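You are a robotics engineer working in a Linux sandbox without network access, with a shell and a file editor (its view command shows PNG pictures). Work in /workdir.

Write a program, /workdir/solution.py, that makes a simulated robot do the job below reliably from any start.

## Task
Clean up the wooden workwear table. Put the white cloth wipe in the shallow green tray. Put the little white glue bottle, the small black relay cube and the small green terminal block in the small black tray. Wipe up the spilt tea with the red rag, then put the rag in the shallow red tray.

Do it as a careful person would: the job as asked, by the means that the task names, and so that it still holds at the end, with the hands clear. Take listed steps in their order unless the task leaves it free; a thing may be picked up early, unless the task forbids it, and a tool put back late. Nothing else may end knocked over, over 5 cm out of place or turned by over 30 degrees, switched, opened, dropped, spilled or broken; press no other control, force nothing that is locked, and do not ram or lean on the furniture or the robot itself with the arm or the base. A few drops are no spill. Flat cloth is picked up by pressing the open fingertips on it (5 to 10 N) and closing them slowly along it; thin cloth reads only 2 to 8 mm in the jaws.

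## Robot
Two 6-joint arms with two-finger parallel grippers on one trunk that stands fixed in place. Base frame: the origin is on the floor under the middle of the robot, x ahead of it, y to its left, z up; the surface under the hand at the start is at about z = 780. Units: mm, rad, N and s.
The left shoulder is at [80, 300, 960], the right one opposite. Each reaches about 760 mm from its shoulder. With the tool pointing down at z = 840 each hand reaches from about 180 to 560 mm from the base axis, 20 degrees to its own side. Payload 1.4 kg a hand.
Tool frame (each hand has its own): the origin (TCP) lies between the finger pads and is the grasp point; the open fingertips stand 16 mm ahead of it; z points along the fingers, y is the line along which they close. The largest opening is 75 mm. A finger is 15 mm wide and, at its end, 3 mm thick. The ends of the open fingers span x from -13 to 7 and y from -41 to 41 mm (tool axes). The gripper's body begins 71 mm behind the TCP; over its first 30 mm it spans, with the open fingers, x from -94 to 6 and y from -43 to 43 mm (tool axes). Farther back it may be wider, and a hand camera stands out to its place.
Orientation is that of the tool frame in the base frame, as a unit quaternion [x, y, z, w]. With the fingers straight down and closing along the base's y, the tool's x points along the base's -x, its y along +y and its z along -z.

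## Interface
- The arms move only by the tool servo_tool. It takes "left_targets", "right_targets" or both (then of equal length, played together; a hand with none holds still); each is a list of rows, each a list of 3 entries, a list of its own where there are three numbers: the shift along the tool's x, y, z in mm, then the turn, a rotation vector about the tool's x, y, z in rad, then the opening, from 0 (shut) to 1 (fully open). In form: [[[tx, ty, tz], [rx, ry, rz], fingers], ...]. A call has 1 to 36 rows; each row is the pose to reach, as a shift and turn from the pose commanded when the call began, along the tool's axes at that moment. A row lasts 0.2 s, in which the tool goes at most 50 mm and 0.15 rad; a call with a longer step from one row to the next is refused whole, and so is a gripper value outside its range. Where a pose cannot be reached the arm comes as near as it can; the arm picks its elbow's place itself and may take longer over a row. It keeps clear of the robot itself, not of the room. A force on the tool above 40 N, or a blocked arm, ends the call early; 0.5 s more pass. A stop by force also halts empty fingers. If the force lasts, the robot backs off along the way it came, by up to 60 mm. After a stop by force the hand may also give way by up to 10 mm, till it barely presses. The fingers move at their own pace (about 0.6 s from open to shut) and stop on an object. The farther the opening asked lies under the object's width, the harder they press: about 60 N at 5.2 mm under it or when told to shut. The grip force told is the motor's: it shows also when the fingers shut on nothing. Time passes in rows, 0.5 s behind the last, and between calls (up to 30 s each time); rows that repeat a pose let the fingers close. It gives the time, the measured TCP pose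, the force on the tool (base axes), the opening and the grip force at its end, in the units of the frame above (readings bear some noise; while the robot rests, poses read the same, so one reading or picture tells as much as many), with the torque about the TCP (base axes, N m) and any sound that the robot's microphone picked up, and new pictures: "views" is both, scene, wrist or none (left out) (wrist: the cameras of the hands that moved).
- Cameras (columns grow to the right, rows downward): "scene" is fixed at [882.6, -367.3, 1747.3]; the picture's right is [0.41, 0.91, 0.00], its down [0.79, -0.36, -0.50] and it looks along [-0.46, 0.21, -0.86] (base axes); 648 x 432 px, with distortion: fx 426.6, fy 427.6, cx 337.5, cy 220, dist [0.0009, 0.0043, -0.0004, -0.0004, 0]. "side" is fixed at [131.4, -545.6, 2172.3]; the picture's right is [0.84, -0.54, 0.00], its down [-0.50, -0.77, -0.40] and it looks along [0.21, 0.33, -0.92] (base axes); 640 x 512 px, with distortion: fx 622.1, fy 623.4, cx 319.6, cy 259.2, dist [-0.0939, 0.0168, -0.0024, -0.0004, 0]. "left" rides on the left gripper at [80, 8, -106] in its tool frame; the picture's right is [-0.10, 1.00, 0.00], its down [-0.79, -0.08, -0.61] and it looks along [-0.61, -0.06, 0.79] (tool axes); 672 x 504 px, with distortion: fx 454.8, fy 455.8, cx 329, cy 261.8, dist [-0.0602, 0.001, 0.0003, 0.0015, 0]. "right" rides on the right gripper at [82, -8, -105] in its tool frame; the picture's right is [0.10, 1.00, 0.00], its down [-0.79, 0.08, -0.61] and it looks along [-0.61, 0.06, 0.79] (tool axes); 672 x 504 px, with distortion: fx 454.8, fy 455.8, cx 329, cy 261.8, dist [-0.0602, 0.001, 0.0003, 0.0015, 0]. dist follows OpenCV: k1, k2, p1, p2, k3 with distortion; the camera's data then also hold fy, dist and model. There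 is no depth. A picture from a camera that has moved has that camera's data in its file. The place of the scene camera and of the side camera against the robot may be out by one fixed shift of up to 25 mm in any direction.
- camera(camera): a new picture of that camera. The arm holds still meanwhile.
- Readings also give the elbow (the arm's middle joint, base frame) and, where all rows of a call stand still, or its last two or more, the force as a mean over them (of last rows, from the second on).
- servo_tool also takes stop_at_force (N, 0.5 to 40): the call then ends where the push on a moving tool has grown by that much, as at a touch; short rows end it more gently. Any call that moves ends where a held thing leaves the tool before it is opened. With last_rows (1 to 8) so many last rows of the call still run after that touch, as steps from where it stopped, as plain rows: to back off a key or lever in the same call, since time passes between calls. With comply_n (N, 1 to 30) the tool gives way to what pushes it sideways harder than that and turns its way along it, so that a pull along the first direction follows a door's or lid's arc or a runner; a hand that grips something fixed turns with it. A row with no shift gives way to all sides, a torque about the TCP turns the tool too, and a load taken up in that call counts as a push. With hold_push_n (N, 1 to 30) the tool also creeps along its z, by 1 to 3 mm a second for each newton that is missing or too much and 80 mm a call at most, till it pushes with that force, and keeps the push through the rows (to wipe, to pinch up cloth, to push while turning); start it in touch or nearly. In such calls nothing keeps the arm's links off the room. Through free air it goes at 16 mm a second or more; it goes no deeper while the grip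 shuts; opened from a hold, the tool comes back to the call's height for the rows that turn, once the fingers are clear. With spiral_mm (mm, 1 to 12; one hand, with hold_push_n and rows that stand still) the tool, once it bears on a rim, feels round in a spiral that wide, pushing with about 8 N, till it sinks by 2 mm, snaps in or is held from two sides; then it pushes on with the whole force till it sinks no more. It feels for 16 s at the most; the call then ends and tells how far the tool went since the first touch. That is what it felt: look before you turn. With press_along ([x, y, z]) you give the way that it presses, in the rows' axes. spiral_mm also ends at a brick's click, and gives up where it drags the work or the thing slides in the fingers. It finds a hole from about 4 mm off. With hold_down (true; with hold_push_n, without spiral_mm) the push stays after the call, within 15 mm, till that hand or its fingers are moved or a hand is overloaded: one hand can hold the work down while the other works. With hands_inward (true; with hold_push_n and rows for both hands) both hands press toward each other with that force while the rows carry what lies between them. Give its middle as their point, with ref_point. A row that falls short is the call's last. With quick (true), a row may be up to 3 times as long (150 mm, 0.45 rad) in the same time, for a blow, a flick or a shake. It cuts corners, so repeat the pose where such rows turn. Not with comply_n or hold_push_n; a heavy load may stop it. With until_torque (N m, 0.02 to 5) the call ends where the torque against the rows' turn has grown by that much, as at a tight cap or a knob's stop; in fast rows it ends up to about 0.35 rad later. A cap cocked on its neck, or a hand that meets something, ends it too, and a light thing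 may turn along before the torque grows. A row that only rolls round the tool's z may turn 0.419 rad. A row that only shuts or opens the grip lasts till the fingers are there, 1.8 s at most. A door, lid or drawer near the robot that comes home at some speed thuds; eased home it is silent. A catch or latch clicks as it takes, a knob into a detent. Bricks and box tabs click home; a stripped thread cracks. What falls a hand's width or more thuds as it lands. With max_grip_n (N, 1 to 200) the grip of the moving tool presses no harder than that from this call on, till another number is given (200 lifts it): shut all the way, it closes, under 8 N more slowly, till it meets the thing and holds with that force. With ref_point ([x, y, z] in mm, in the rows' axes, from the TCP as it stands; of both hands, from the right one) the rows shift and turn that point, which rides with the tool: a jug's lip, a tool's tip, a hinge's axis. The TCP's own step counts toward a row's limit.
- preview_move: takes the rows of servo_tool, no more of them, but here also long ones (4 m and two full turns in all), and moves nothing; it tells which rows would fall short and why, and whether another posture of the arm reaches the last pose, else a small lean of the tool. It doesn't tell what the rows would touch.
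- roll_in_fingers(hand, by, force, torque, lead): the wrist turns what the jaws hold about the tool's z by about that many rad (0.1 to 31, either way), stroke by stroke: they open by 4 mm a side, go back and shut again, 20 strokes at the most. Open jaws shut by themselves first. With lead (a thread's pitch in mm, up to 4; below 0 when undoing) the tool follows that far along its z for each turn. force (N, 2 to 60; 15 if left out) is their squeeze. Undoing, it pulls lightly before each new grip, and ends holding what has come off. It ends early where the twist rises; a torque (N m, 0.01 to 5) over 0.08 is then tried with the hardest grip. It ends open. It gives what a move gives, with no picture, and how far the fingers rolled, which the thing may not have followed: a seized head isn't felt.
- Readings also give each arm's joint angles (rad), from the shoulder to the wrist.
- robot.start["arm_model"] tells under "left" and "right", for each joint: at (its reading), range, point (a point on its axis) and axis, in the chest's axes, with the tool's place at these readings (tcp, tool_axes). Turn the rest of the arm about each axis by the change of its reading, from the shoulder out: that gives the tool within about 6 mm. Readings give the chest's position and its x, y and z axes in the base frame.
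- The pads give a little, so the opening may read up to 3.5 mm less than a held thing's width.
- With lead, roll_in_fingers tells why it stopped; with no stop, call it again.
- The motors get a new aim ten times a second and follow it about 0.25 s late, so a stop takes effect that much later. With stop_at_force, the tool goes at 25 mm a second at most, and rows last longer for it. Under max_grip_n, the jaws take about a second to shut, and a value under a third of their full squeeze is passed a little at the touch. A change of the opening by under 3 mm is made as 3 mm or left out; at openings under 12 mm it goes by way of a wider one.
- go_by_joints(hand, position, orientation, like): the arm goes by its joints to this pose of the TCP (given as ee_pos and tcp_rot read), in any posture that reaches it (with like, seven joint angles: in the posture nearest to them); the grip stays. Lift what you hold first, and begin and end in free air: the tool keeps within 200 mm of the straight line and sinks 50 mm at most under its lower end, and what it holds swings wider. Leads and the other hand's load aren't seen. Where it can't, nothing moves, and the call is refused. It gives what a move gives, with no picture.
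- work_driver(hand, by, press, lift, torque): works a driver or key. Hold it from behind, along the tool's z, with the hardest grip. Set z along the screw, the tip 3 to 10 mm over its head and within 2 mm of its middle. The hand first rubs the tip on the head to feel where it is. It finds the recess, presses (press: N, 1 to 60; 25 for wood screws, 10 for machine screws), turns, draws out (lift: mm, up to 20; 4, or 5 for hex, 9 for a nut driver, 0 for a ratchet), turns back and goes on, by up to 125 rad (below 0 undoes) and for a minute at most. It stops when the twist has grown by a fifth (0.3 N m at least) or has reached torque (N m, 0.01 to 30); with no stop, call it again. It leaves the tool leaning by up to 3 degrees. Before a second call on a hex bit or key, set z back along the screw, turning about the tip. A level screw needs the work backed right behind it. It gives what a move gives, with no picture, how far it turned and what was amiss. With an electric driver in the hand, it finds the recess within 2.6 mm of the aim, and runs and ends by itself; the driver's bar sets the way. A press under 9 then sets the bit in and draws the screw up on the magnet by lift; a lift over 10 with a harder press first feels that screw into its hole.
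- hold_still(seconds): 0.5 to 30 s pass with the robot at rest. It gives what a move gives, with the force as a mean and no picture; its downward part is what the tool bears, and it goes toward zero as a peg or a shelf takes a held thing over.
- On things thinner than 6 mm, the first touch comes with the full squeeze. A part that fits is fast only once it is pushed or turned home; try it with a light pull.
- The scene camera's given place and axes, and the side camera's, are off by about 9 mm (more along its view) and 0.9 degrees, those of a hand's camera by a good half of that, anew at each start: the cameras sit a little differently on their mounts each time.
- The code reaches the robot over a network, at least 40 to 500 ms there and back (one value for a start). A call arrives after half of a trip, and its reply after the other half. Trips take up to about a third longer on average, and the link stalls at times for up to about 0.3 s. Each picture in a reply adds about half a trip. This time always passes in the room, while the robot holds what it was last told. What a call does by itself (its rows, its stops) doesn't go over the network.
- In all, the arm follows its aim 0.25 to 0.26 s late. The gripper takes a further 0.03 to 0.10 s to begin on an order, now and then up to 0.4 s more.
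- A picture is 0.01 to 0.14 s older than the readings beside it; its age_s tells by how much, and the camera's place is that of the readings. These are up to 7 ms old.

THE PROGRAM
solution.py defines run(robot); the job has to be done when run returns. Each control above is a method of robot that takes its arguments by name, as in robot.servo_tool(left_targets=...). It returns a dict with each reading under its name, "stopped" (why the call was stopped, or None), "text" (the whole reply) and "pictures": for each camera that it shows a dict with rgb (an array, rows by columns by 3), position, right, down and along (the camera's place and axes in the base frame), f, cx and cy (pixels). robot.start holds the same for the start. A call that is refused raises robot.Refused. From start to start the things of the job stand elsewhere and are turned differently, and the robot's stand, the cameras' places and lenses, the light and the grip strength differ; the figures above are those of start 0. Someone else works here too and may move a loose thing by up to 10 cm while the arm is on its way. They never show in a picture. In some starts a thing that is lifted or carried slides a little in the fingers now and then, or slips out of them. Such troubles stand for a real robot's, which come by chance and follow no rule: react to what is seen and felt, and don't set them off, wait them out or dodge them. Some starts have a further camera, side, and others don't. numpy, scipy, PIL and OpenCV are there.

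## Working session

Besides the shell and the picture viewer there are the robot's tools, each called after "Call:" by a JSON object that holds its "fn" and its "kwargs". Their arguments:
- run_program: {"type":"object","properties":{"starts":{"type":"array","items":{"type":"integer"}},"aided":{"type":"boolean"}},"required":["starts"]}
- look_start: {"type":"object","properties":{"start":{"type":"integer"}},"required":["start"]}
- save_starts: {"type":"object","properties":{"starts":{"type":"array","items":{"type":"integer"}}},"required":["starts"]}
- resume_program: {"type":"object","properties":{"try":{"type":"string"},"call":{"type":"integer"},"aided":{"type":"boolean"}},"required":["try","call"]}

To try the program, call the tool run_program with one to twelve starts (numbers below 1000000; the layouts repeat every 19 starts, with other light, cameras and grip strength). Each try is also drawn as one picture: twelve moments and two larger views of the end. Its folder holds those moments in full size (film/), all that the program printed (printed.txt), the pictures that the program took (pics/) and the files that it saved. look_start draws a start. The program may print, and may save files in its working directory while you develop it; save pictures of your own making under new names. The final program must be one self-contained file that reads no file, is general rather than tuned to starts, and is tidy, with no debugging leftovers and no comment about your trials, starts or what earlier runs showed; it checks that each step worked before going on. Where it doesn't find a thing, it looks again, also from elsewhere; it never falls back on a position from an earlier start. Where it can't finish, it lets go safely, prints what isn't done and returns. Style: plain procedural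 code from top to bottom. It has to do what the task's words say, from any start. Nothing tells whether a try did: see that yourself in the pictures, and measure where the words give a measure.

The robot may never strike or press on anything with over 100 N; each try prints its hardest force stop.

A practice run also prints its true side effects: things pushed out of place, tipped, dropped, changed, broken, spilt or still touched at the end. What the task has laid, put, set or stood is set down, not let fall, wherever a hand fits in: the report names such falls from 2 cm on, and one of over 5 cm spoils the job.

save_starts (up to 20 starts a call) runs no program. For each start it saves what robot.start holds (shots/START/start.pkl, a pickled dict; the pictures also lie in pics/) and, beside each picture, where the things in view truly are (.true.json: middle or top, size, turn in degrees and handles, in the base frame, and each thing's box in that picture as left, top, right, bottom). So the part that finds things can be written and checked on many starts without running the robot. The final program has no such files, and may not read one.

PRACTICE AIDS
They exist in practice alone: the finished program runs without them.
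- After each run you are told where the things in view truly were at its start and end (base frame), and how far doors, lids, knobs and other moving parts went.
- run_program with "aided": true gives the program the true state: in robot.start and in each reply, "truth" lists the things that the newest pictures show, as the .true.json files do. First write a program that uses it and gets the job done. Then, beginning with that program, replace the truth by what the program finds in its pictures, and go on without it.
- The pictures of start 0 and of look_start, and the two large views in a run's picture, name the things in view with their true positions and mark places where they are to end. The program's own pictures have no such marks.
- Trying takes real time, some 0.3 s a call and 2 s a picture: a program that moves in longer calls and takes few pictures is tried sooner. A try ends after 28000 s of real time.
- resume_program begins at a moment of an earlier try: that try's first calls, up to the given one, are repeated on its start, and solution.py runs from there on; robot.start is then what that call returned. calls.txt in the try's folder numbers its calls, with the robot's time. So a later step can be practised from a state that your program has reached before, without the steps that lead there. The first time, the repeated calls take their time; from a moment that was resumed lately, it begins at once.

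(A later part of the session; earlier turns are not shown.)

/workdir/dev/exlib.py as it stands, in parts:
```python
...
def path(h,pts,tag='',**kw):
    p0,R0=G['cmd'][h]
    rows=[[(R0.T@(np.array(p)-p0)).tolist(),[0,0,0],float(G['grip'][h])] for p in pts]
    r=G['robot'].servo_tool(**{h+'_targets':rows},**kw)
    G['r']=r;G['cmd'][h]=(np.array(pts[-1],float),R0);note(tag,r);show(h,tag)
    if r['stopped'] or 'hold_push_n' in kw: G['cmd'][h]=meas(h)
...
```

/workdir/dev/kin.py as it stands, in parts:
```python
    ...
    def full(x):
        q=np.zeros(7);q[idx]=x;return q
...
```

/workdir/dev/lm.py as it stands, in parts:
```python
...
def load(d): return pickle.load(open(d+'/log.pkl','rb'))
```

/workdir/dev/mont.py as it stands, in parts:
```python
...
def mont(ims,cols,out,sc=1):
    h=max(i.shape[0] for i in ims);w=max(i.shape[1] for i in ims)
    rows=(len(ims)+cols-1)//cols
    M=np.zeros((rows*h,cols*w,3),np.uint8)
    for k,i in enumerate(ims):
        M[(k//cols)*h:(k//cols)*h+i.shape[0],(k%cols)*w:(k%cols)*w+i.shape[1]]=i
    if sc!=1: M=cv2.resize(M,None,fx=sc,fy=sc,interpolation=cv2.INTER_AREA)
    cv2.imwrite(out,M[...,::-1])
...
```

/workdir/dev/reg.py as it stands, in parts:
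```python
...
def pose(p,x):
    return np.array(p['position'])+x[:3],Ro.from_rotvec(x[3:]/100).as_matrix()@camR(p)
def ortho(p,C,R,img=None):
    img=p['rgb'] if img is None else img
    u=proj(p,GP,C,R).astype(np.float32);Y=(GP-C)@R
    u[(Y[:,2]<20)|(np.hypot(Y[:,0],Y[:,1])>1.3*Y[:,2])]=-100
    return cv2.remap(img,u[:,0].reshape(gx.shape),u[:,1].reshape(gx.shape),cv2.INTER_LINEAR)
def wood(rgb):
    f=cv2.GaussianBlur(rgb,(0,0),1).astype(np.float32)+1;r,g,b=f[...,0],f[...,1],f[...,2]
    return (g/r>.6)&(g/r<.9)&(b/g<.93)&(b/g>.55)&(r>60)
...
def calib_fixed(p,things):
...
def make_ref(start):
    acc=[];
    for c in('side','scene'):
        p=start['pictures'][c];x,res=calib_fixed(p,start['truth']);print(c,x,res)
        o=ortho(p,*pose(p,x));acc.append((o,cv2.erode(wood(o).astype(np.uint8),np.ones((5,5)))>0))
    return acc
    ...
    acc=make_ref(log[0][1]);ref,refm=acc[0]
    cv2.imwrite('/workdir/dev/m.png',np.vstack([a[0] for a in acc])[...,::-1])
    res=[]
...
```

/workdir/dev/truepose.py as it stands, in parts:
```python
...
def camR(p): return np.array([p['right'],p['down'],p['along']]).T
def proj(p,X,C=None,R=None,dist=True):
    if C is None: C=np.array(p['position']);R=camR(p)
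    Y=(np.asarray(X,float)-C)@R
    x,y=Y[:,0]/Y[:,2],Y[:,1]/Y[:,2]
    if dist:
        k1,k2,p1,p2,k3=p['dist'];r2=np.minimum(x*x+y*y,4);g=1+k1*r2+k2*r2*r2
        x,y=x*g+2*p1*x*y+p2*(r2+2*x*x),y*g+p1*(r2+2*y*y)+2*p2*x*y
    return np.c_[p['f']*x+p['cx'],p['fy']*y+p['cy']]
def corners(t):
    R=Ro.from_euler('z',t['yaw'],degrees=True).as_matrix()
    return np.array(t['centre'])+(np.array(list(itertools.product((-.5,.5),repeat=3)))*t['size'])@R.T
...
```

Call:
{"fn": "save_starts", "kwargs": {"starts": [39,40,41,42,43,44,45,46,47,48,49,50,51,52,53,54,55,56,57,58]}}

```text
shots/39: start.pkl, pics/000_scene.true.json, pics/000_right.true.json, pics/000_left.true.json, pics/000_side.true.json
shots/40: start.pkl, pics/000_scene.true.json, pics/000_right.true.json, pics/000_left.true.json, pics/000_side.true.json
shots/41: start.pkl, pics/000_scene.true.json, pics/000_right.true.json, pics/000_left.true.json, pics/000_side.true.json
shots/42: start.pkl, pics/000_scene.true.json, pics/000_right.true.json, pics/000_left.true.json, pics/000_side.true.json
shots/43: start.pkl, pics/000_scene.true.json, pics/000_right.true.json, pics/000_left.true.json, pics/000_side.true.json
shots/44: start.pkl, pics/000_scene.true.json, pics/000_right.true.json, pics/000_left.true.json, pics/000_side.true.json
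shots/45: start.pkl, pics/000_scene.true.json, pics/000_right.true.json, pics/000_left.true.json, pics/000_side.true.json
shots/46: start.pkl, pics/000_scene.true.json, pics/000_right.true.json, pics/000_left.true.json, pics/000_side.true.json
shots/47: start.pkl, pics/000_scene.true.json, pics/000_right.true.json, pics/000_left.true.json, pics/000_side.true.json
shots/48: start.pkl, pics/000_scene.true.json, pics/000_right.true.json, pics/000_left.true.json, pics/000_side.true.json
shots/49: start.pkl, pics/000_scene.true.json, pics/000_right.true.json, pics/000_left.true.json, pics/000_side.true.json
shots/50: start.pkl, pics/000_scene.true.json, pics/000_right.true.json, pics/000_left.true.json, pics/000_side.true.json
shots/51: start.pkl, pics/000_scene.true.json, pics/000_right.true.json, pics/000_left.true.json, pics/000_side.true.json
shots/52: start.pkl, pics/000_scene.true.json, pics/000_right.true.json, pics/000_left.true.json, pics/000_side.true.json
shots/53: start.pkl, pics/000_scene.true.json, pics/000_right.true.json, pics/000_left.true.json, pics/000_side.true.json
shots/54: start.pkl, pics/000_scene.true.json, pics/000_right.true.json, pics/000_left.true.json, pics/000_side.true.json
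shots/55: start.pkl, pics/000_scene.true.json, pics/000_right.true.json, pics/000_left.true.json, pics/000_side.true.json
shots/56: start.pkl, pics/000_scene.true.json, pics/000_right.true.json, pics/000_left.true.json, pics/000_side.true.json
shots/57: start.pkl, pics/000_scene.true.json, pics/000_right.true.json, pics/000_left.true.json, pics/000_side.true.json
shots/58: start.pkl, pics/000_scene.true.json, pics/000_right.true.json, pics/000_left.true.json, pics/000_side.true.json
```

```bash
cd /workdir; cat > dev/data.py <<'E'
import pickle,json,os,glob
def start(s): return pickle.load(open(f'/workdir/shots/{s}/start.pkl','rb'))
def truth(s):
    T={}
    for f in glob.glob(f'/workdir/shots/{s}/pics/*.true.json'):
        for t in json.load(open(f))['things']:
            if 'centre' in t: T[t['name']]=t
    return T
E
python3 - <<'E'
import sys; sys.path.insert(0,'dev')
from reg import *; from data import *; from mont import mont
import matplotlib
E
python3 - <<'E'
import sys; sys.path.insert(0,'dev')
from reg import *; from data import *; from mont import mont
ims=[];W=[]
for s in range(59):
    d=start(s)
    for c in('scene','right','left','side'):
        p=d['pictures'][c];o=ortho(p,*pose(p,np.zeros(6)))
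        sel=(gx>520)&(gx<760)&(abs(gy)<500)&(o.sum(2)>200)
        w=np.median(o[sel],axis=0);W.append((s,c,w,p['rgb']))
    T=truth(s);T0=truth(s%19)
    if any(T[k]['centre']!=T0[k]['centre'] for k in T0): print(s,'differs',[(k,T[k]['centre'],T0[k]['centre']) for k in T0 if T[k]['centre']!=T0[k]['centre']][:2])
A=np.array([w[2] for w in W]);f=np.c_[A.sum(1),A[:,1]/A[:,0],A[:,2]/A[:,1]]
np.set_printoptions(precision=2)
print(np.percentile(f,[0,5,50,95,100],axis=0))
for k in range(3):
    o=np.argsort(f[:,k])
    for i in list(o[:2])+list(o[-2:]):
        im=cv2.resize(W[i][3],(448,336));cv2.putText(im,f'{W[i][0]} {W[i][1]}',(3,20),0,.7,(255,255,0),2);ims.append(im)
mont(ims,4,'dev/m.png')
E
```

```text
20 differs [('shop rag', [448.0, 292.0, 781.0], [448.0, 291.0, 781.0])]
23 differs [('shop rag', [498.0, 292.0, 781.0], [498.0, 291.0, 781.0])]
24 differs [('shop rag', [448.0, 292.0, 781.0], [448.0, 291.0, 781.0])]
26 differs [('glue bottle', [257.0, -352.0, 827.0], [257.0, -353.0, 827.0])]
27 differs [('shop rag', [448.0, 291.0, 781.0], [448.0, 292.0, 781.0])]
29 differs [('shop rag', [448.0, 342.0, 781.0], [448.0, 341.0, 781.0])]
35 differs [('shop rag', [448.0, 291.0, 781.0], [448.0, 292.0, 781.0])]
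38 differs [('shop rag', [448.0, 242.0, 781.0], [448.0, 241.0, 781.0])]
43 differs [('shop rag', [448.0, 292.0, 781.0], [448.0, 291.0, 781.0])]
44 differs [('shop rag', [448.0, 341.0, 781.0], [448.0, 342.0, 781.0])]
46 differs [('shop rag', [448.0, 291.0, 781.0], [448.0, 292.0, 781.0])]
49 differs [('shop rag', [398.0, 292.0, 781.0], [398.0, 291.0, 781.0])]
52 differs [('shop rag', [448.0, 292.0, 781.0], [448.0, 291.0, 781.0])]
54 differs [('shop rag', [448.0, 291.0, 781.0], [448.0, 292.0, 781.0])]
55 differs [('shop rag', [448.0, 341.0, 781.0], [448.0, 342.0, 781.0])]
58 differs [('shop rag', [448.0, 292.0, 781.0], [448.0, 291.0, 781.0])]
[[255.     0.69   0.67]
 [284.75   0.74   0.71]
 [328.5    0.78   0.75]
 [385.     0.83   0.8 ]
 [439.     0.88   0.83]]Traceback (most recent call last):
  File "<stdin>", line 3, in <module>
ModuleNotFoundError: No module named 'matplotlib'
```

View /workdir/dev/m.png

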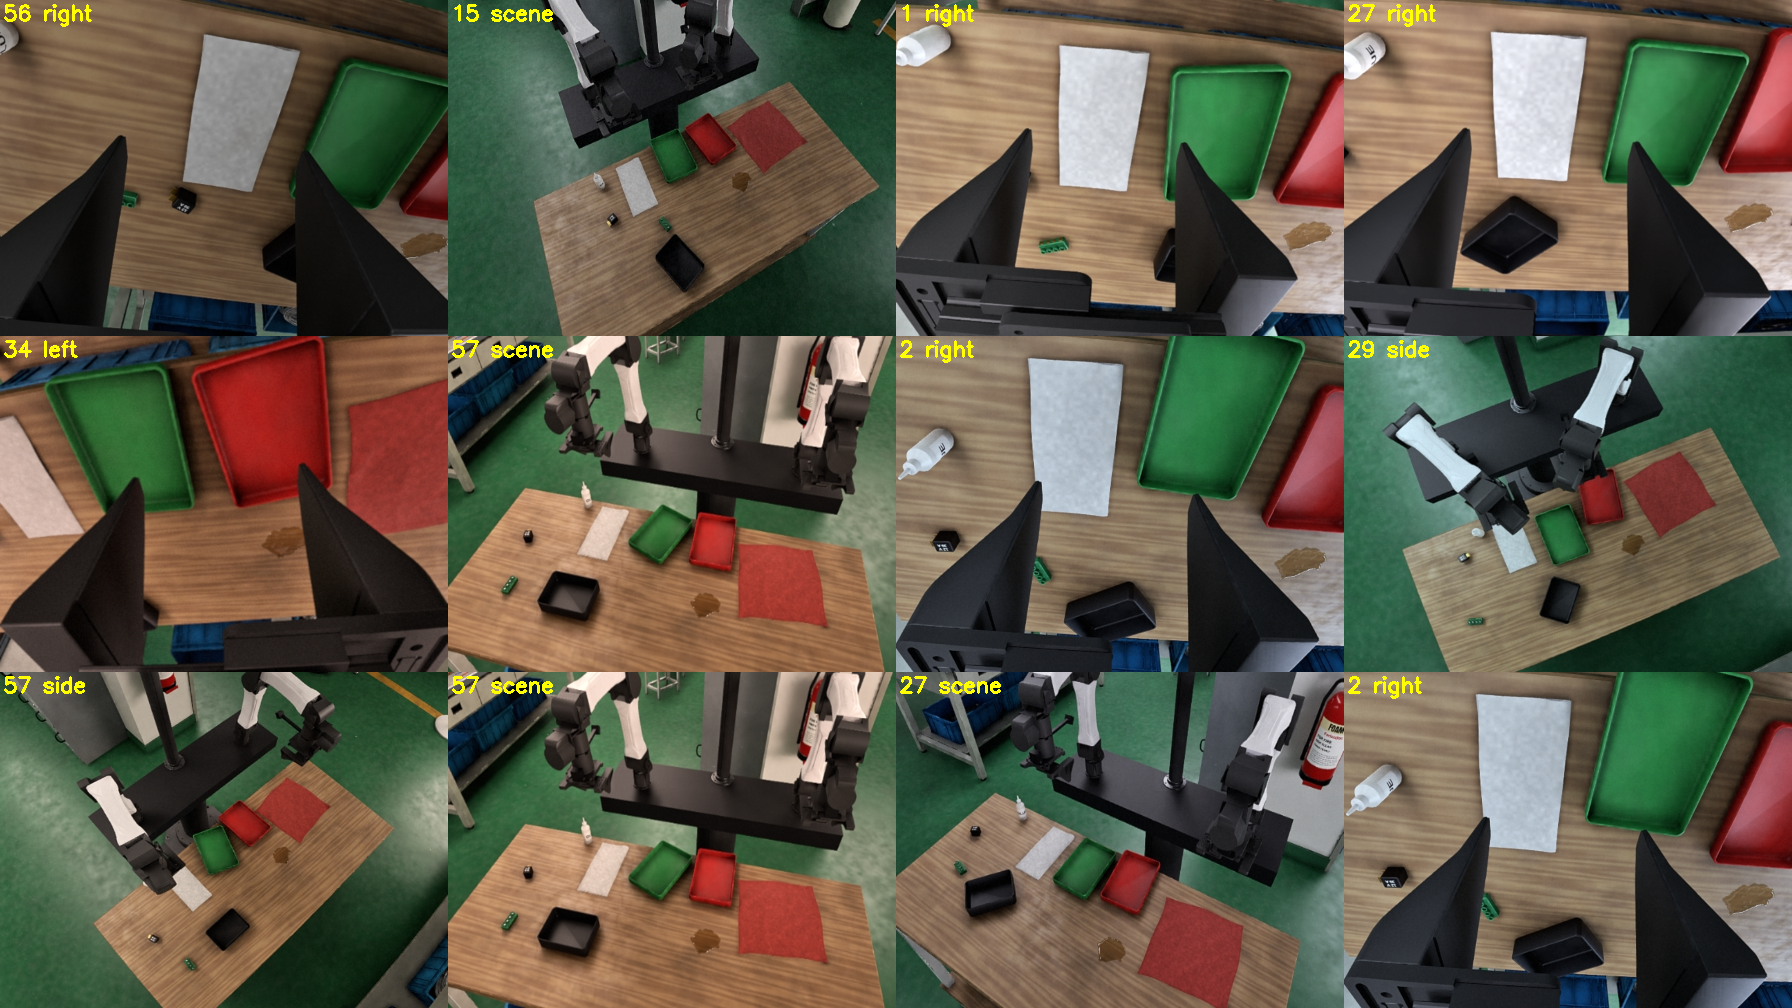

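```bash
cd /workdir; cat > dev/cs.py <<'E'
import sys; sys.path.insert(0,'dev')
from reg import *; from data import *; from lm import load
from truepose import corners
np.set_printoptions(precision=2)
for d in ('runs/002_start0','runs/003_start2'):
    o=[]
    for tag,r,c in load(d):
        if 'right' in r.get('pictures',{}):
            f=r['pictures']['right']['rgb'].reshape(-1,3)+1.;m=(f.min(1)>120)&(f[:,2]>f[:,0]*.93)
            w=wood(r['pictures']['right']['rgb']).ravel()
            if m.sum()>5000: x=np.median(f[m],0);y=np.median(f[w],0);o.append(f'{tag}:{x[1]:.0f}/{x[0]/x[1]:.2f}/{x[2]/x[1]:.2f} w{y[1]:.0f}')
    print(o)
C={};X={}
for s in range(59):
    d=start(s);T=truth(s)
    for c in('scene',):
        p=d['pictures'][c];x,res=calib_fixed(p,list(T.values()));X[s,c]=x;P=pose(p,x);o=ortho(p,*P)
        sel=(gx>520)&(gx<760)&(abs(gy)<500)&(o.sum(2)>200);w=np.median(o[sel],axis=0)
        f=(cv2.GaussianBlur(p['rgb'].astype(np.float32),(0,0),.7)+4)/(w+4)*np.array([140,110,83])
        def inside(K,er=3):
            m=np.zeros(f.shape[:2],np.uint8);cv2.fillConvexPoly(m,cv2.convexHull(proj(p,K,*P).round().astype(np.int32)),1);return cv2.erode(m,np.ones((er,er)))>0
        M={}
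        for n,t in T.items():
            if 'size' in t:
                K=corners(t)
                if 'bottle' in n: K=(K-t['centre'])*[.6,.6,.55]+t['centre']-[0,0,17]
                M[n]=inside(K,5 if 'tray' in n else 3)
            else: M[n]=inside(np.array(t['corners']),9)
        rc=np.array(T['shop rag']['centre']);box=lambda c,a,b:np.array([[c[0]+i*a,c[1]+j*b,780] for i in(-1,1) for j in(-1,1)])
        M['tea']=inside(box(rc+[121,-200,0],18,18),1)
        anyo=cv2.dilate(np.any(list(M.values()),0).astype(np.uint8),np.ones((25,25)))>0
        M['wood']=inside(box(rc+[100,-300,0],230,560))&~anyo
        M['floor']=inside(box(rc+[-230,-300,0],40,560))&~anyo&(f[...,1]>f[...,0]*1.15)
        for n,m in M.items():
            v=f[m];v=v[np.random.randint(len(v),size=300)] if len(v) else v;C.setdefault(n,[]).append(v)
pickle.dump(X,open('dev/calib.pkl','wb'))
img=np.full((700,1400,3),255,np.uint8);cols=dict(zip(C,[(0,0,255),(255,0,255),(0,0,0),(120,120,0),(0,200,200),(255,150,150),(200,0,0),(0,150,0),(150,80,0),(230,190,120),(0,255,0)]))
for k,(n,v) in enumerate(C.items()):
    v=np.vstack(v);a=np.log(v[:,0]/v[:,1]);b=np.log(v[:,2]/v[:,1]);L=v.max(1)
    print(f'{n:24s}',*[np.percentile(z,[1,10,50,90,99]) for z in(a,b)],np.percentile(L,[1,10,50,90,99]).round())
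    for i in range(0,len(v),3): cv2.circle(img,(int(600+a[i]*400),int(200-b[i]*400)),1,cols[n],-1)
    cv2.putText(img,n,(10,20+20*k),0,.6,cols[n],2)
for a in np.arange(-1.5,2,.25): cv2.line(img,(int(600+a*400),0),(int(600+a*400),700),(200,200,200));cv2.line(img,(0,int(200-a*400)),(1400,int(200-a*400)),(200,200,200));cv2.putText(img,f'{a}',(int(600+a*400),690),0,.5,(0,0,0));cv2.putText(img,f'{a}',(1350,int(200-a*400)),0,.5,(0,0,0))
cv2.imwrite('dev/m.png',img[...,::-1])
E
python3 dev/cs.py
```

```text
['start:209/1.00/1.01 w127', 'wipe900:209/1.00/1.02 w132', 'wipe830:212/1.00/1.02 w125', 'g.5:187/1.01/1.02 w119', 'g0:201/1.00/1.02 w124', 'bottle:190/1.01/1.02 w125', 'bottle:165/1.01/1.02 w108', 'relay:171/0.96/0.99 w120', 'relay:164/0.97/1.00 w110', 'block:173/0.98/1.01 w113', 'block:171/0.99/1.01 w107', 'black:167/0.98/0.99 w113', 'black:174/0.95/0.98 w123', 'wipe900:210/1.00/1.02 w133', 'touch:185/1.01/1.02 w102', 'pinch:189/1.01/1.02 w128', 'lift:208/1.00/1.02 w130', 'lift:195/1.01/1.02 w121', 'over:180/1.01/1.02 w114', 'down:184/1.00/1.02 w100', 'up:189/1.00/1.02 w118', 'home:191/1.01/1.02 w138']
['start:189/0.94/1.06 w119', 'pinch:175/0.94/1.06 w106', 'high:178/0.94/1.06 w103', 'over:168/0.95/1.06 w106', 'down:177/0.95/1.06 w83', 'up:191/0.95/1.05 w122']
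white wipe               [-0.01 -0.    0.02  0.04  0.06] [-0.08 -0.06 -0.03 -0.01  0.01] [177. 187. 200. 213. 221.]
glue bottle              [-0.01  0.01  0.04  0.07  0.11] [-0.12 -0.08 -0.05 -0.02 -0.  ] [117. 154. 196. 221. 237.]
black parts tray         [-0.14 -0.04  0.04  0.19  0.37] [-0.4  -0.11  0.01  0.09  0.2 ] [ 5.  7. 19. 54. 91.]
relay                    [-0.01  0.02  0.13  0.39  0.57] [-0.67 -0.39 -0.1   0.01  0.06] [  7.   9.  50. 160. 207.]
four-way terminal block  [-1.22 -0.85 -0.48 -0.07  0.12] [-0.88 -0.59 -0.37 -0.2  -0.1 ] [ 31.  52.  88. 127. 177.]
shop rag                 [0.6  0.71 0.85 0.97 1.01] [-0.16 -0.13 -0.08 -0.05 -0.02] [125. 133. 144. 157. 167.]
red reject tray          [0.85 1.04 1.36 1.73 2.08] [-0.34 -0.12 -0.06 -0.02  0.02] [ 61.  99. 141. 170. 181.]
green pass tray          [-1.39 -1.09 -0.85 -0.64 -0.41] [-1.04 -0.82 -0.65 -0.54 -0.44] [ 37.  63.  98. 123. 134.]
tea                      [0.15 0.35 0.39 0.42 0.44] [-0.71 -0.66 -0.6  -0.51 -0.13] [ 81.  89.  99. 112. 177.]
wood                     [0.13 0.17 0.23 0.26 0.28] [-0.34 -0.31 -0.28 -0.2  -0.15] [111. 124. 145. 172. 191.]
floor                    [-0.99 -0.72 -0.44 -0.19 -0.15] [-0.55 -0.43 -0.28 -0.13 -0.08] [ 17.  65. 110. 152. 171.]
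```

View /workdir/dev/m.png

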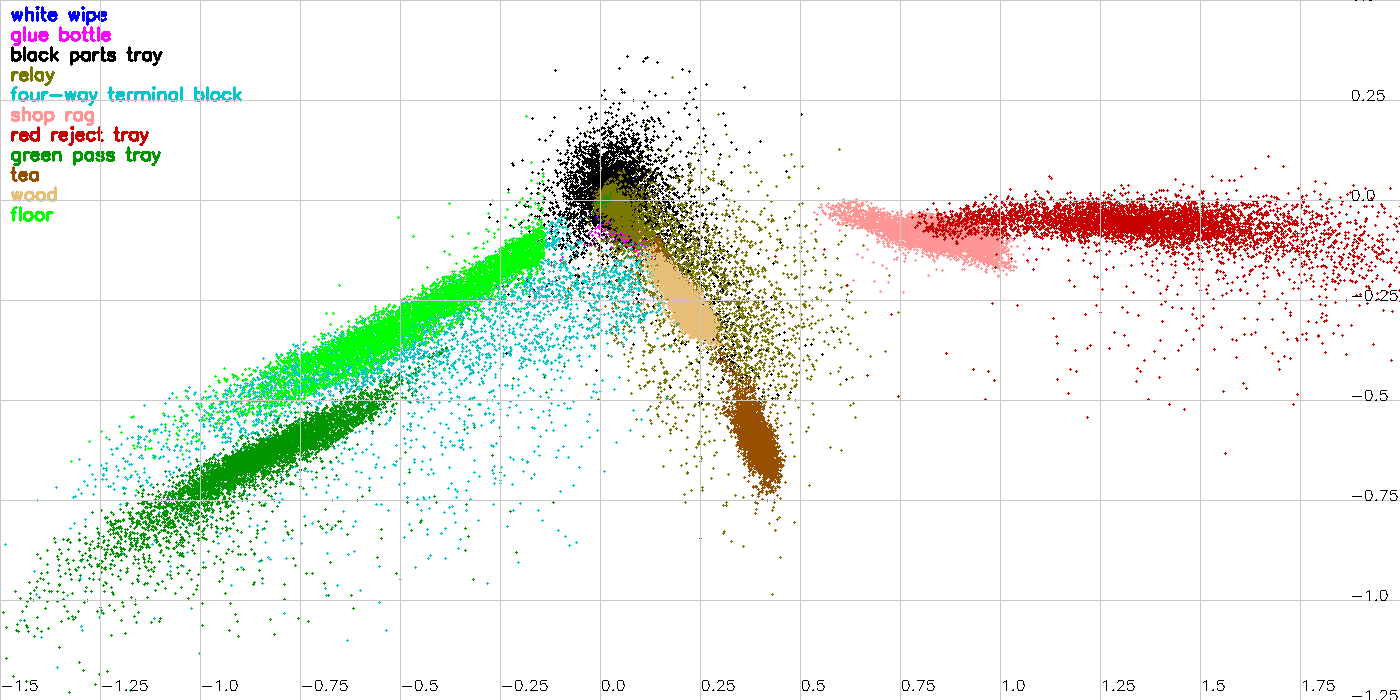

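```bash
cd /workdir
cat > dev/tips.py <<'E'
import sys; sys.path.insert(0,'dev')
from reg import *; from data import *; from lm import *
def ray(p,u):
    K=np.array([[p['f'],0,p['cx']],[0,p['fy'],p['cy']],[0,0,1]]);n=cv2.undistortPoints(np.array(u,float).reshape(-1,1,2),K,np.array(p['dist'])).reshape(-1,2)
    return np.c_[n,np.ones(len(n))]@camR(p).T
def tips(p):
    f=cv2.GaussianBlur(p['rgb'],(0,0),.8).astype(float);w=np.median(f[wood(p['rgb'])],0);f=f/w*[140,110,83]
    m=((f.max(2)<85)&(f.max(2)-f.min(2)<25)).astype(np.uint8);m=cv2.morphologyEx(m,cv2.MORPH_OPEN,np.ones((3,3)))
    n,l,st,_=cv2.connectedComponentsWithStats(m);m=np.isin(l,[k for k in range(1,n) if st[k,4]>5000])
    out=[]
    for a,b in((140,290),(390,530)):
        v,u=np.nonzero(m[130:,a:b]);t=v.min();out.append((u[v<t+5].mean()+a,t+130-.5))
    return np.array(out)
if __name__=='__main__':
  np.set_printoptions(precision=2)
  ims=[]
  for h in('right','left'):
    A=[]
    for s in range(59):
        d=start(s);p=d['pictures'][h];u=tips(p);R=Ro.from_quat(d[h+'_tcp_rot']).as_matrix();C=R.T@(p['position']-d[h+'_ee_pos']);r=ray(p,u)@R
        P=C+r*((16-C[2])/r[:,2])[:,None];A.append(np.r_[P[:,:2].ravel(),u.ravel(),C])
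        if s<6: ims+=[cv2.resize(p['rgb'][int(v)-15:int(v)+55,int(x)-35:int(x)+35],None,fx=3,fy=3) for x,v in u]
    A=np.array(A);print(h,np.median(A,0),'\n  sd',1.48*np.median(abs(A-np.median(A,0)),0),'\n',A.min(0),'\n',A.max(0))
  mont(ims,8,'dev/m.png')
E
python3 dev/tips.py
```

```text
right [   5.55  -39.43    5.96   39.66  203.59  201.5   454.43  220.5    79.47   -7.76 -105.49] 
  sd [ 3.57  3.9   3.77  4.17 11.06 10.36 14.22 10.36  0.15  0.19  0.24] 
 [  -4.73  -47.     -4.29   31.11  178.02  173.5   430.95  129.5    77.81   -8.18 -106.04] 
 [  15.85  -31.51   37.57   51.71  230.23  227.5   524.83  247.5    82.     -7.21 -103.29]
left [   6.73  -40.      5.64   40.04  201.29  217.5   457.31  198.5    79.46    7.82 -106.76] 
  sd [ 5.28  3.33  3.74  3.35 12.62 11.84 11.31 10.36  0.34  0.35  0.18] 
 [  -2.92  -53.92   -2.55   33.45  146.2   129.5   434.55  176.5    78.94    7.16 -107.02] 
 [  36.97  -13.71   13.97   48.4   280.11  242.5   483.31  222.5    80.77    8.54 -105.62]
```

View /workdir/dev/m.png

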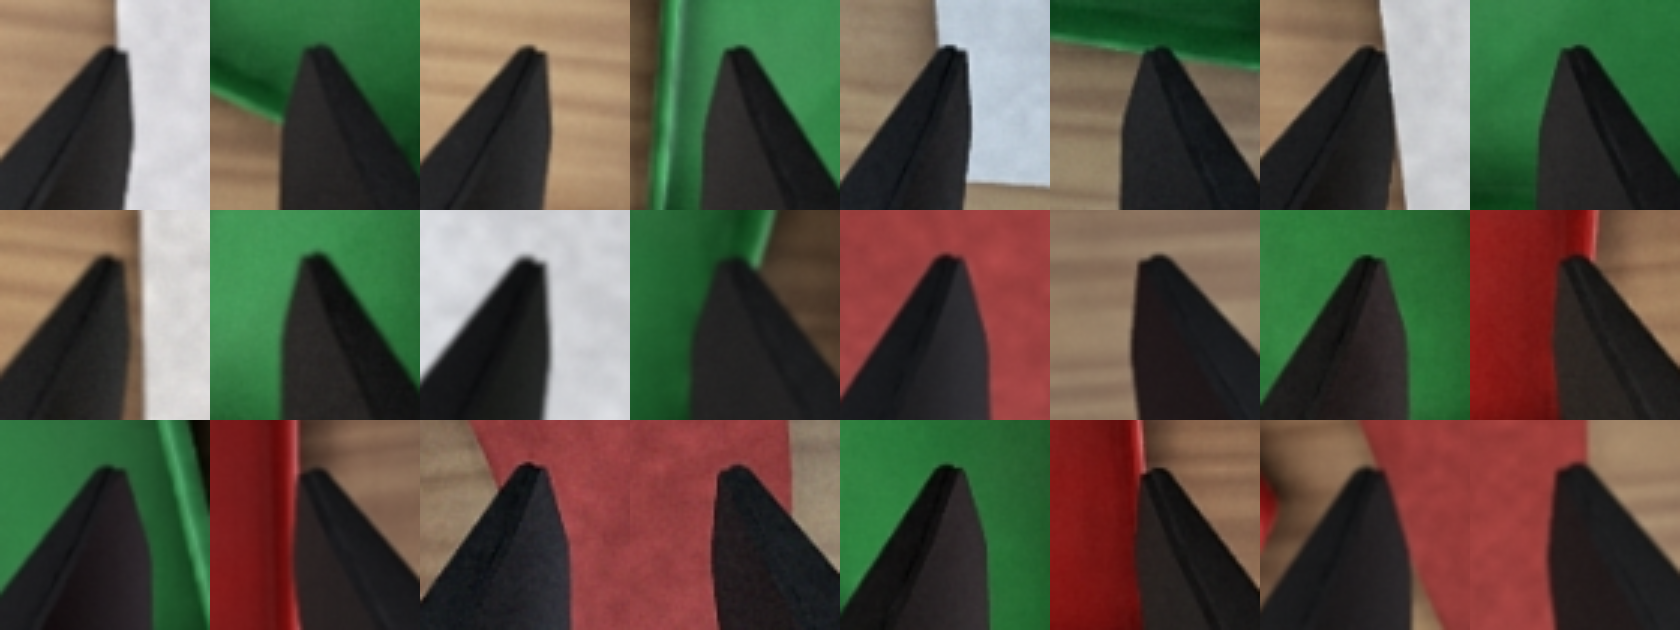

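```bash
cd /workdir; cat > dev/fing.py <<'E'
import sys; sys.path.insert(0,'dev')
from tips import *
L=load('runs/002_start0');np.set_printoptions(precision=2)
P={}
for tag,r,c in L:
    if 'right' in r.get('pictures',{}) and 'right_ee_pos' in r:
        p=r['pictures']['right'];R=Ro.from_quat(r['right_tcp_rot']).as_matrix();C=R.T@(p['position']-r['right_ee_pos'])
        if tag in('wipe830','g.5','g0','block','black'): print(tag,C,r['right_finger_gap'])
        P[tag]=(p,R,C,r['right_finger_gap'])
p,R,C,g=P['wipe830']
F={'Ltip':[(201.5,182),(261,187.5)],'Rtip':[(441.5,205.5),(384.5,199.5)],'Lknee':[(160,232),(226,238)],'Rknee':[(463,252),(403,245)],'Lsh':[(25,325),(118,331)],'Rsh':[(610,380),(527,377)],'Rcorner':[(626,413),(538,410)],'Rin':[(431,232),(375,226)],'Rinner':[(534,408),(441,403)],'rack':[(300,405),(400,412)],'Lslot':[(108,346),(204,354)]}
out={}
for n,(a,b) in F.items():
    ra,rb=ray(p,[a,b])@R;s=-1 if n[0]=='L' or n=='rack' else 1
    A=np.c_[ra,-rb];rhs=np.array([0,s*(74.9-37.1)/2,0]);t=np.linalg.lstsq(A,rhs,rcond=None)[0];out[n]=C+ra*t[0]
    print(n,out[n],np.linalg.norm(A@t-rhs).round(2))
off=np.array([7,0,14])-(out['Ltip']+out['Rtip'])/2;print('off',off)
for n in out: print(n,out[n]+off)
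print(tips(p),tips(P['block'][0]))
E
python3 dev/fing.py
```

```text
wipe830 [  82.07   -8.31 -103.28] 74.9
g.5 [  81.97   -7.71 -103.64] 37.1
g0 [  81.96   -7.97 -103.58] 0.0
block [  82.7    -8.08 -103.87] 74.9
block [  82.68   -7.6  -103.9 ] 74.9
black [  82.4    -7.69 -103.92] 74.9
black [  82.38   -8.28 -103.74] 74.9
Ltip [ 10.91 -41.88  25.42] 0.18
Rtip [10.18 35.72 24.95] 0.28
Lknee [  5.73 -49.28   3.75] 0.22
Rknee [ 3.65 40.95  8.97] 0.62
Lsh [ 12.26 -62.81 -41.  ] 0.3
Rsh [ 10.29  59.32 -43.55] 0.24
Rcorner [ 10.14  58.82 -51.7 ] 0.08
Rin [ 1.42 33.78 22.17] 0.4
Rinner [  9.74  39.47 -51.08] 0.1
rack [  9.42  -6.54 -52.96] 0.23
Lslot [ 11.54 -44.9  -44.03] 0.14
off [ -3.54   3.08 -11.19]
Ltip [  7.37 -38.8   14.23]
Rtip [ 6.63 38.8  13.77]
Lknee [  2.19 -46.19  -7.43]
Rknee [ 0.1  44.03 -2.22]
Lsh [  8.72 -59.72 -52.18]
Rsh [  6.74  62.4  -54.73]
Rcorner [  6.6   61.9  -62.89]
Rin [-2.12 36.86 10.98]
Rinner [  6.2   42.56 -62.27]
rack [  5.87  -3.45 -64.14]
Lslot [  8.   -41.82 -55.21]
[[199.44 181.5 ]
 [441.94 205.5 ]] [[198.96 182.5 ]
 [442.04 205.5 ]]
```

```bash
cd /workdir
cat >> dev/fing.py <<'E'
print('profile')
Cc=C+off
for u in [(431,232),(430,260),(429,300),(429,350),(429,400),(429,440),(429,465)]:
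    r=ray(p,[u])[0]@R;print(u,Cc+r*(37.45-Cc[1])/r[1])
X=pickle.load(open('dev/calib.pkl','rb'))
def tri(obs):
    A=np.zeros((3,3));b=np.zeros(3)
    for s,u in obs:
        p=dict(start(s)['pictures']['scene']);C,R=pose(p,X[s,'scene']);p.update(right=R[:,0],down=R[:,1],along=R[:,2]);r=ray(p,[u])[0];r/=np.linalg.norm(r);M=np.eye(3)-np.outer(r,r);A+=M;b+=M@C
    return np.linalg.solve(A,b)
print('shelf front top right',tri([(0,(194,166)),(1,(139,182)),(9,(241,165)),(16,(171,126))]))
print('shelf front bottom right',tri([(0,(200,190)),(1,(142,204)),(9,(243,183)),(12,(159,168))]))
print('shelf front top left',tri([(1,(531,143)),(9,(551,259)),(12,(536,160)),(5,(564,249))]))
E
python3 dev/fing.py | sed -n '/profile/,$p'
```

```text
profile
(431, 232) [-3.25 37.45 12.73]
(430, 260) [-9.9  37.45  5.87]
(429, 300) [-18.8   37.45  -4.13]
(429, 350) [-28.4   37.45 -17.23]
(429, 400) [-37.39  37.45 -29.73]
(429, 440) [-44.18  37.45 -39.34]
(429, 465) [-48.26  37.45 -45.19]
shelf front top right [ 180.74 -439.83  874.44]
shelf front bottom right [ 156.15 -438.99  788.04]
shelf front top left [174.91 426.22 871.43]
```

```bash
cd /workdir && ls -la . dev runs
```

```text
.:
total 40
drwxr-xr-x  7 agent agent 4096 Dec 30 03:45 .
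drwxr-xr-x 22 root  root  4096 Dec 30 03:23 ..
drwxr-xr-x  2 agent agent 4096 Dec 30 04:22 dev
drwxr-xr-x  2 agent agent 4096 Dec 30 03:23 pics
drwxr-xr-x  7 agent agent 4096 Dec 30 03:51 runs
drwxr-xr-x 61 agent agent 4096 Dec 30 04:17 shots
-rw-r--r--  1 agent agent 6570 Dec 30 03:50 solution.py
drwxr-xr-x  3 agent agent 4096 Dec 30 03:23 start0

dev:
total 17716
drwxr-xr-x 2 agent agent    4096 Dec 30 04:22 .
drwxr-xr-x 7 agent agent    4096 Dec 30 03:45 ..
-rw-r--r-- 1 agent agent    5084 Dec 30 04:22 calib.pkl
-rw-r--r-- 1 agent agent    2929 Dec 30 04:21 cs.py
-rw-r--r-- 1 agent agent     296 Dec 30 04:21 data.py
-rw-r--r-- 1 agent agent    3658 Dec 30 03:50 exlib.py
-rw-r--r-- 1 agent agent    2005 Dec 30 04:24 fing.py
-rw-r--r-- 1 agent agent 2572984 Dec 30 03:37 hand.png
-rw-r--r-- 1 agent agent    1362 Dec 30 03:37 kin.py
-rw-r--r-- 1 agent agent     529 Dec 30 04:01 lm.py
-rw-r--r-- 1 agent agent  983072 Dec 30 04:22 m.png
-rw-r--r-- 1 agent agent 3626931 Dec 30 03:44 m1.png
-rw-r--r-- 1 agent agent     727 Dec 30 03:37 m2.py
-rw-r--r-- 1 agent agent     977 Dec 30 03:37 mont.py
-rw-r--r-- 1 agent agent     424 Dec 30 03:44 mp.py
-rw-r--r-- 1 agent agent     742 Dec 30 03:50 o.py
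-rw-r--r-- 1 agent agent    6829 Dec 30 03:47 reg.py
-rw-r--r-- 1 agent agent 3853454 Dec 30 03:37 scene0.png
-rw-r--r-- 1 agent agent 4284725 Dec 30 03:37 scene9.png
-rw-r--r-- 1 agent agent 2730968 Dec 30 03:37 side.png
-rw-r--r-- 1 agent agent    1424 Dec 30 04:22 tips.py
-rw-r--r-- 1 agent agent    1906 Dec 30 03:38 truepose.py

runs:
total 28
drwxr-xr-x 7 agent agent 4096 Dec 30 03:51 .
drwxr-xr-x 7 agent agent 4096 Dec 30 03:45 ..
drwxr-xr-x 4 agent agent 4096 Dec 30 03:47 002_start0
drwxr-xr-x 4 agent agent 4096 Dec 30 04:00 003_start1
drwxr-xr-x 4 agent agent 4096 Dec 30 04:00 003_start2
drwxr-xr-x 4 agent agent 4096 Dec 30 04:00 003_start3
drwxr-xr-x 4 agent agent 4096 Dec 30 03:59 003_start4
```

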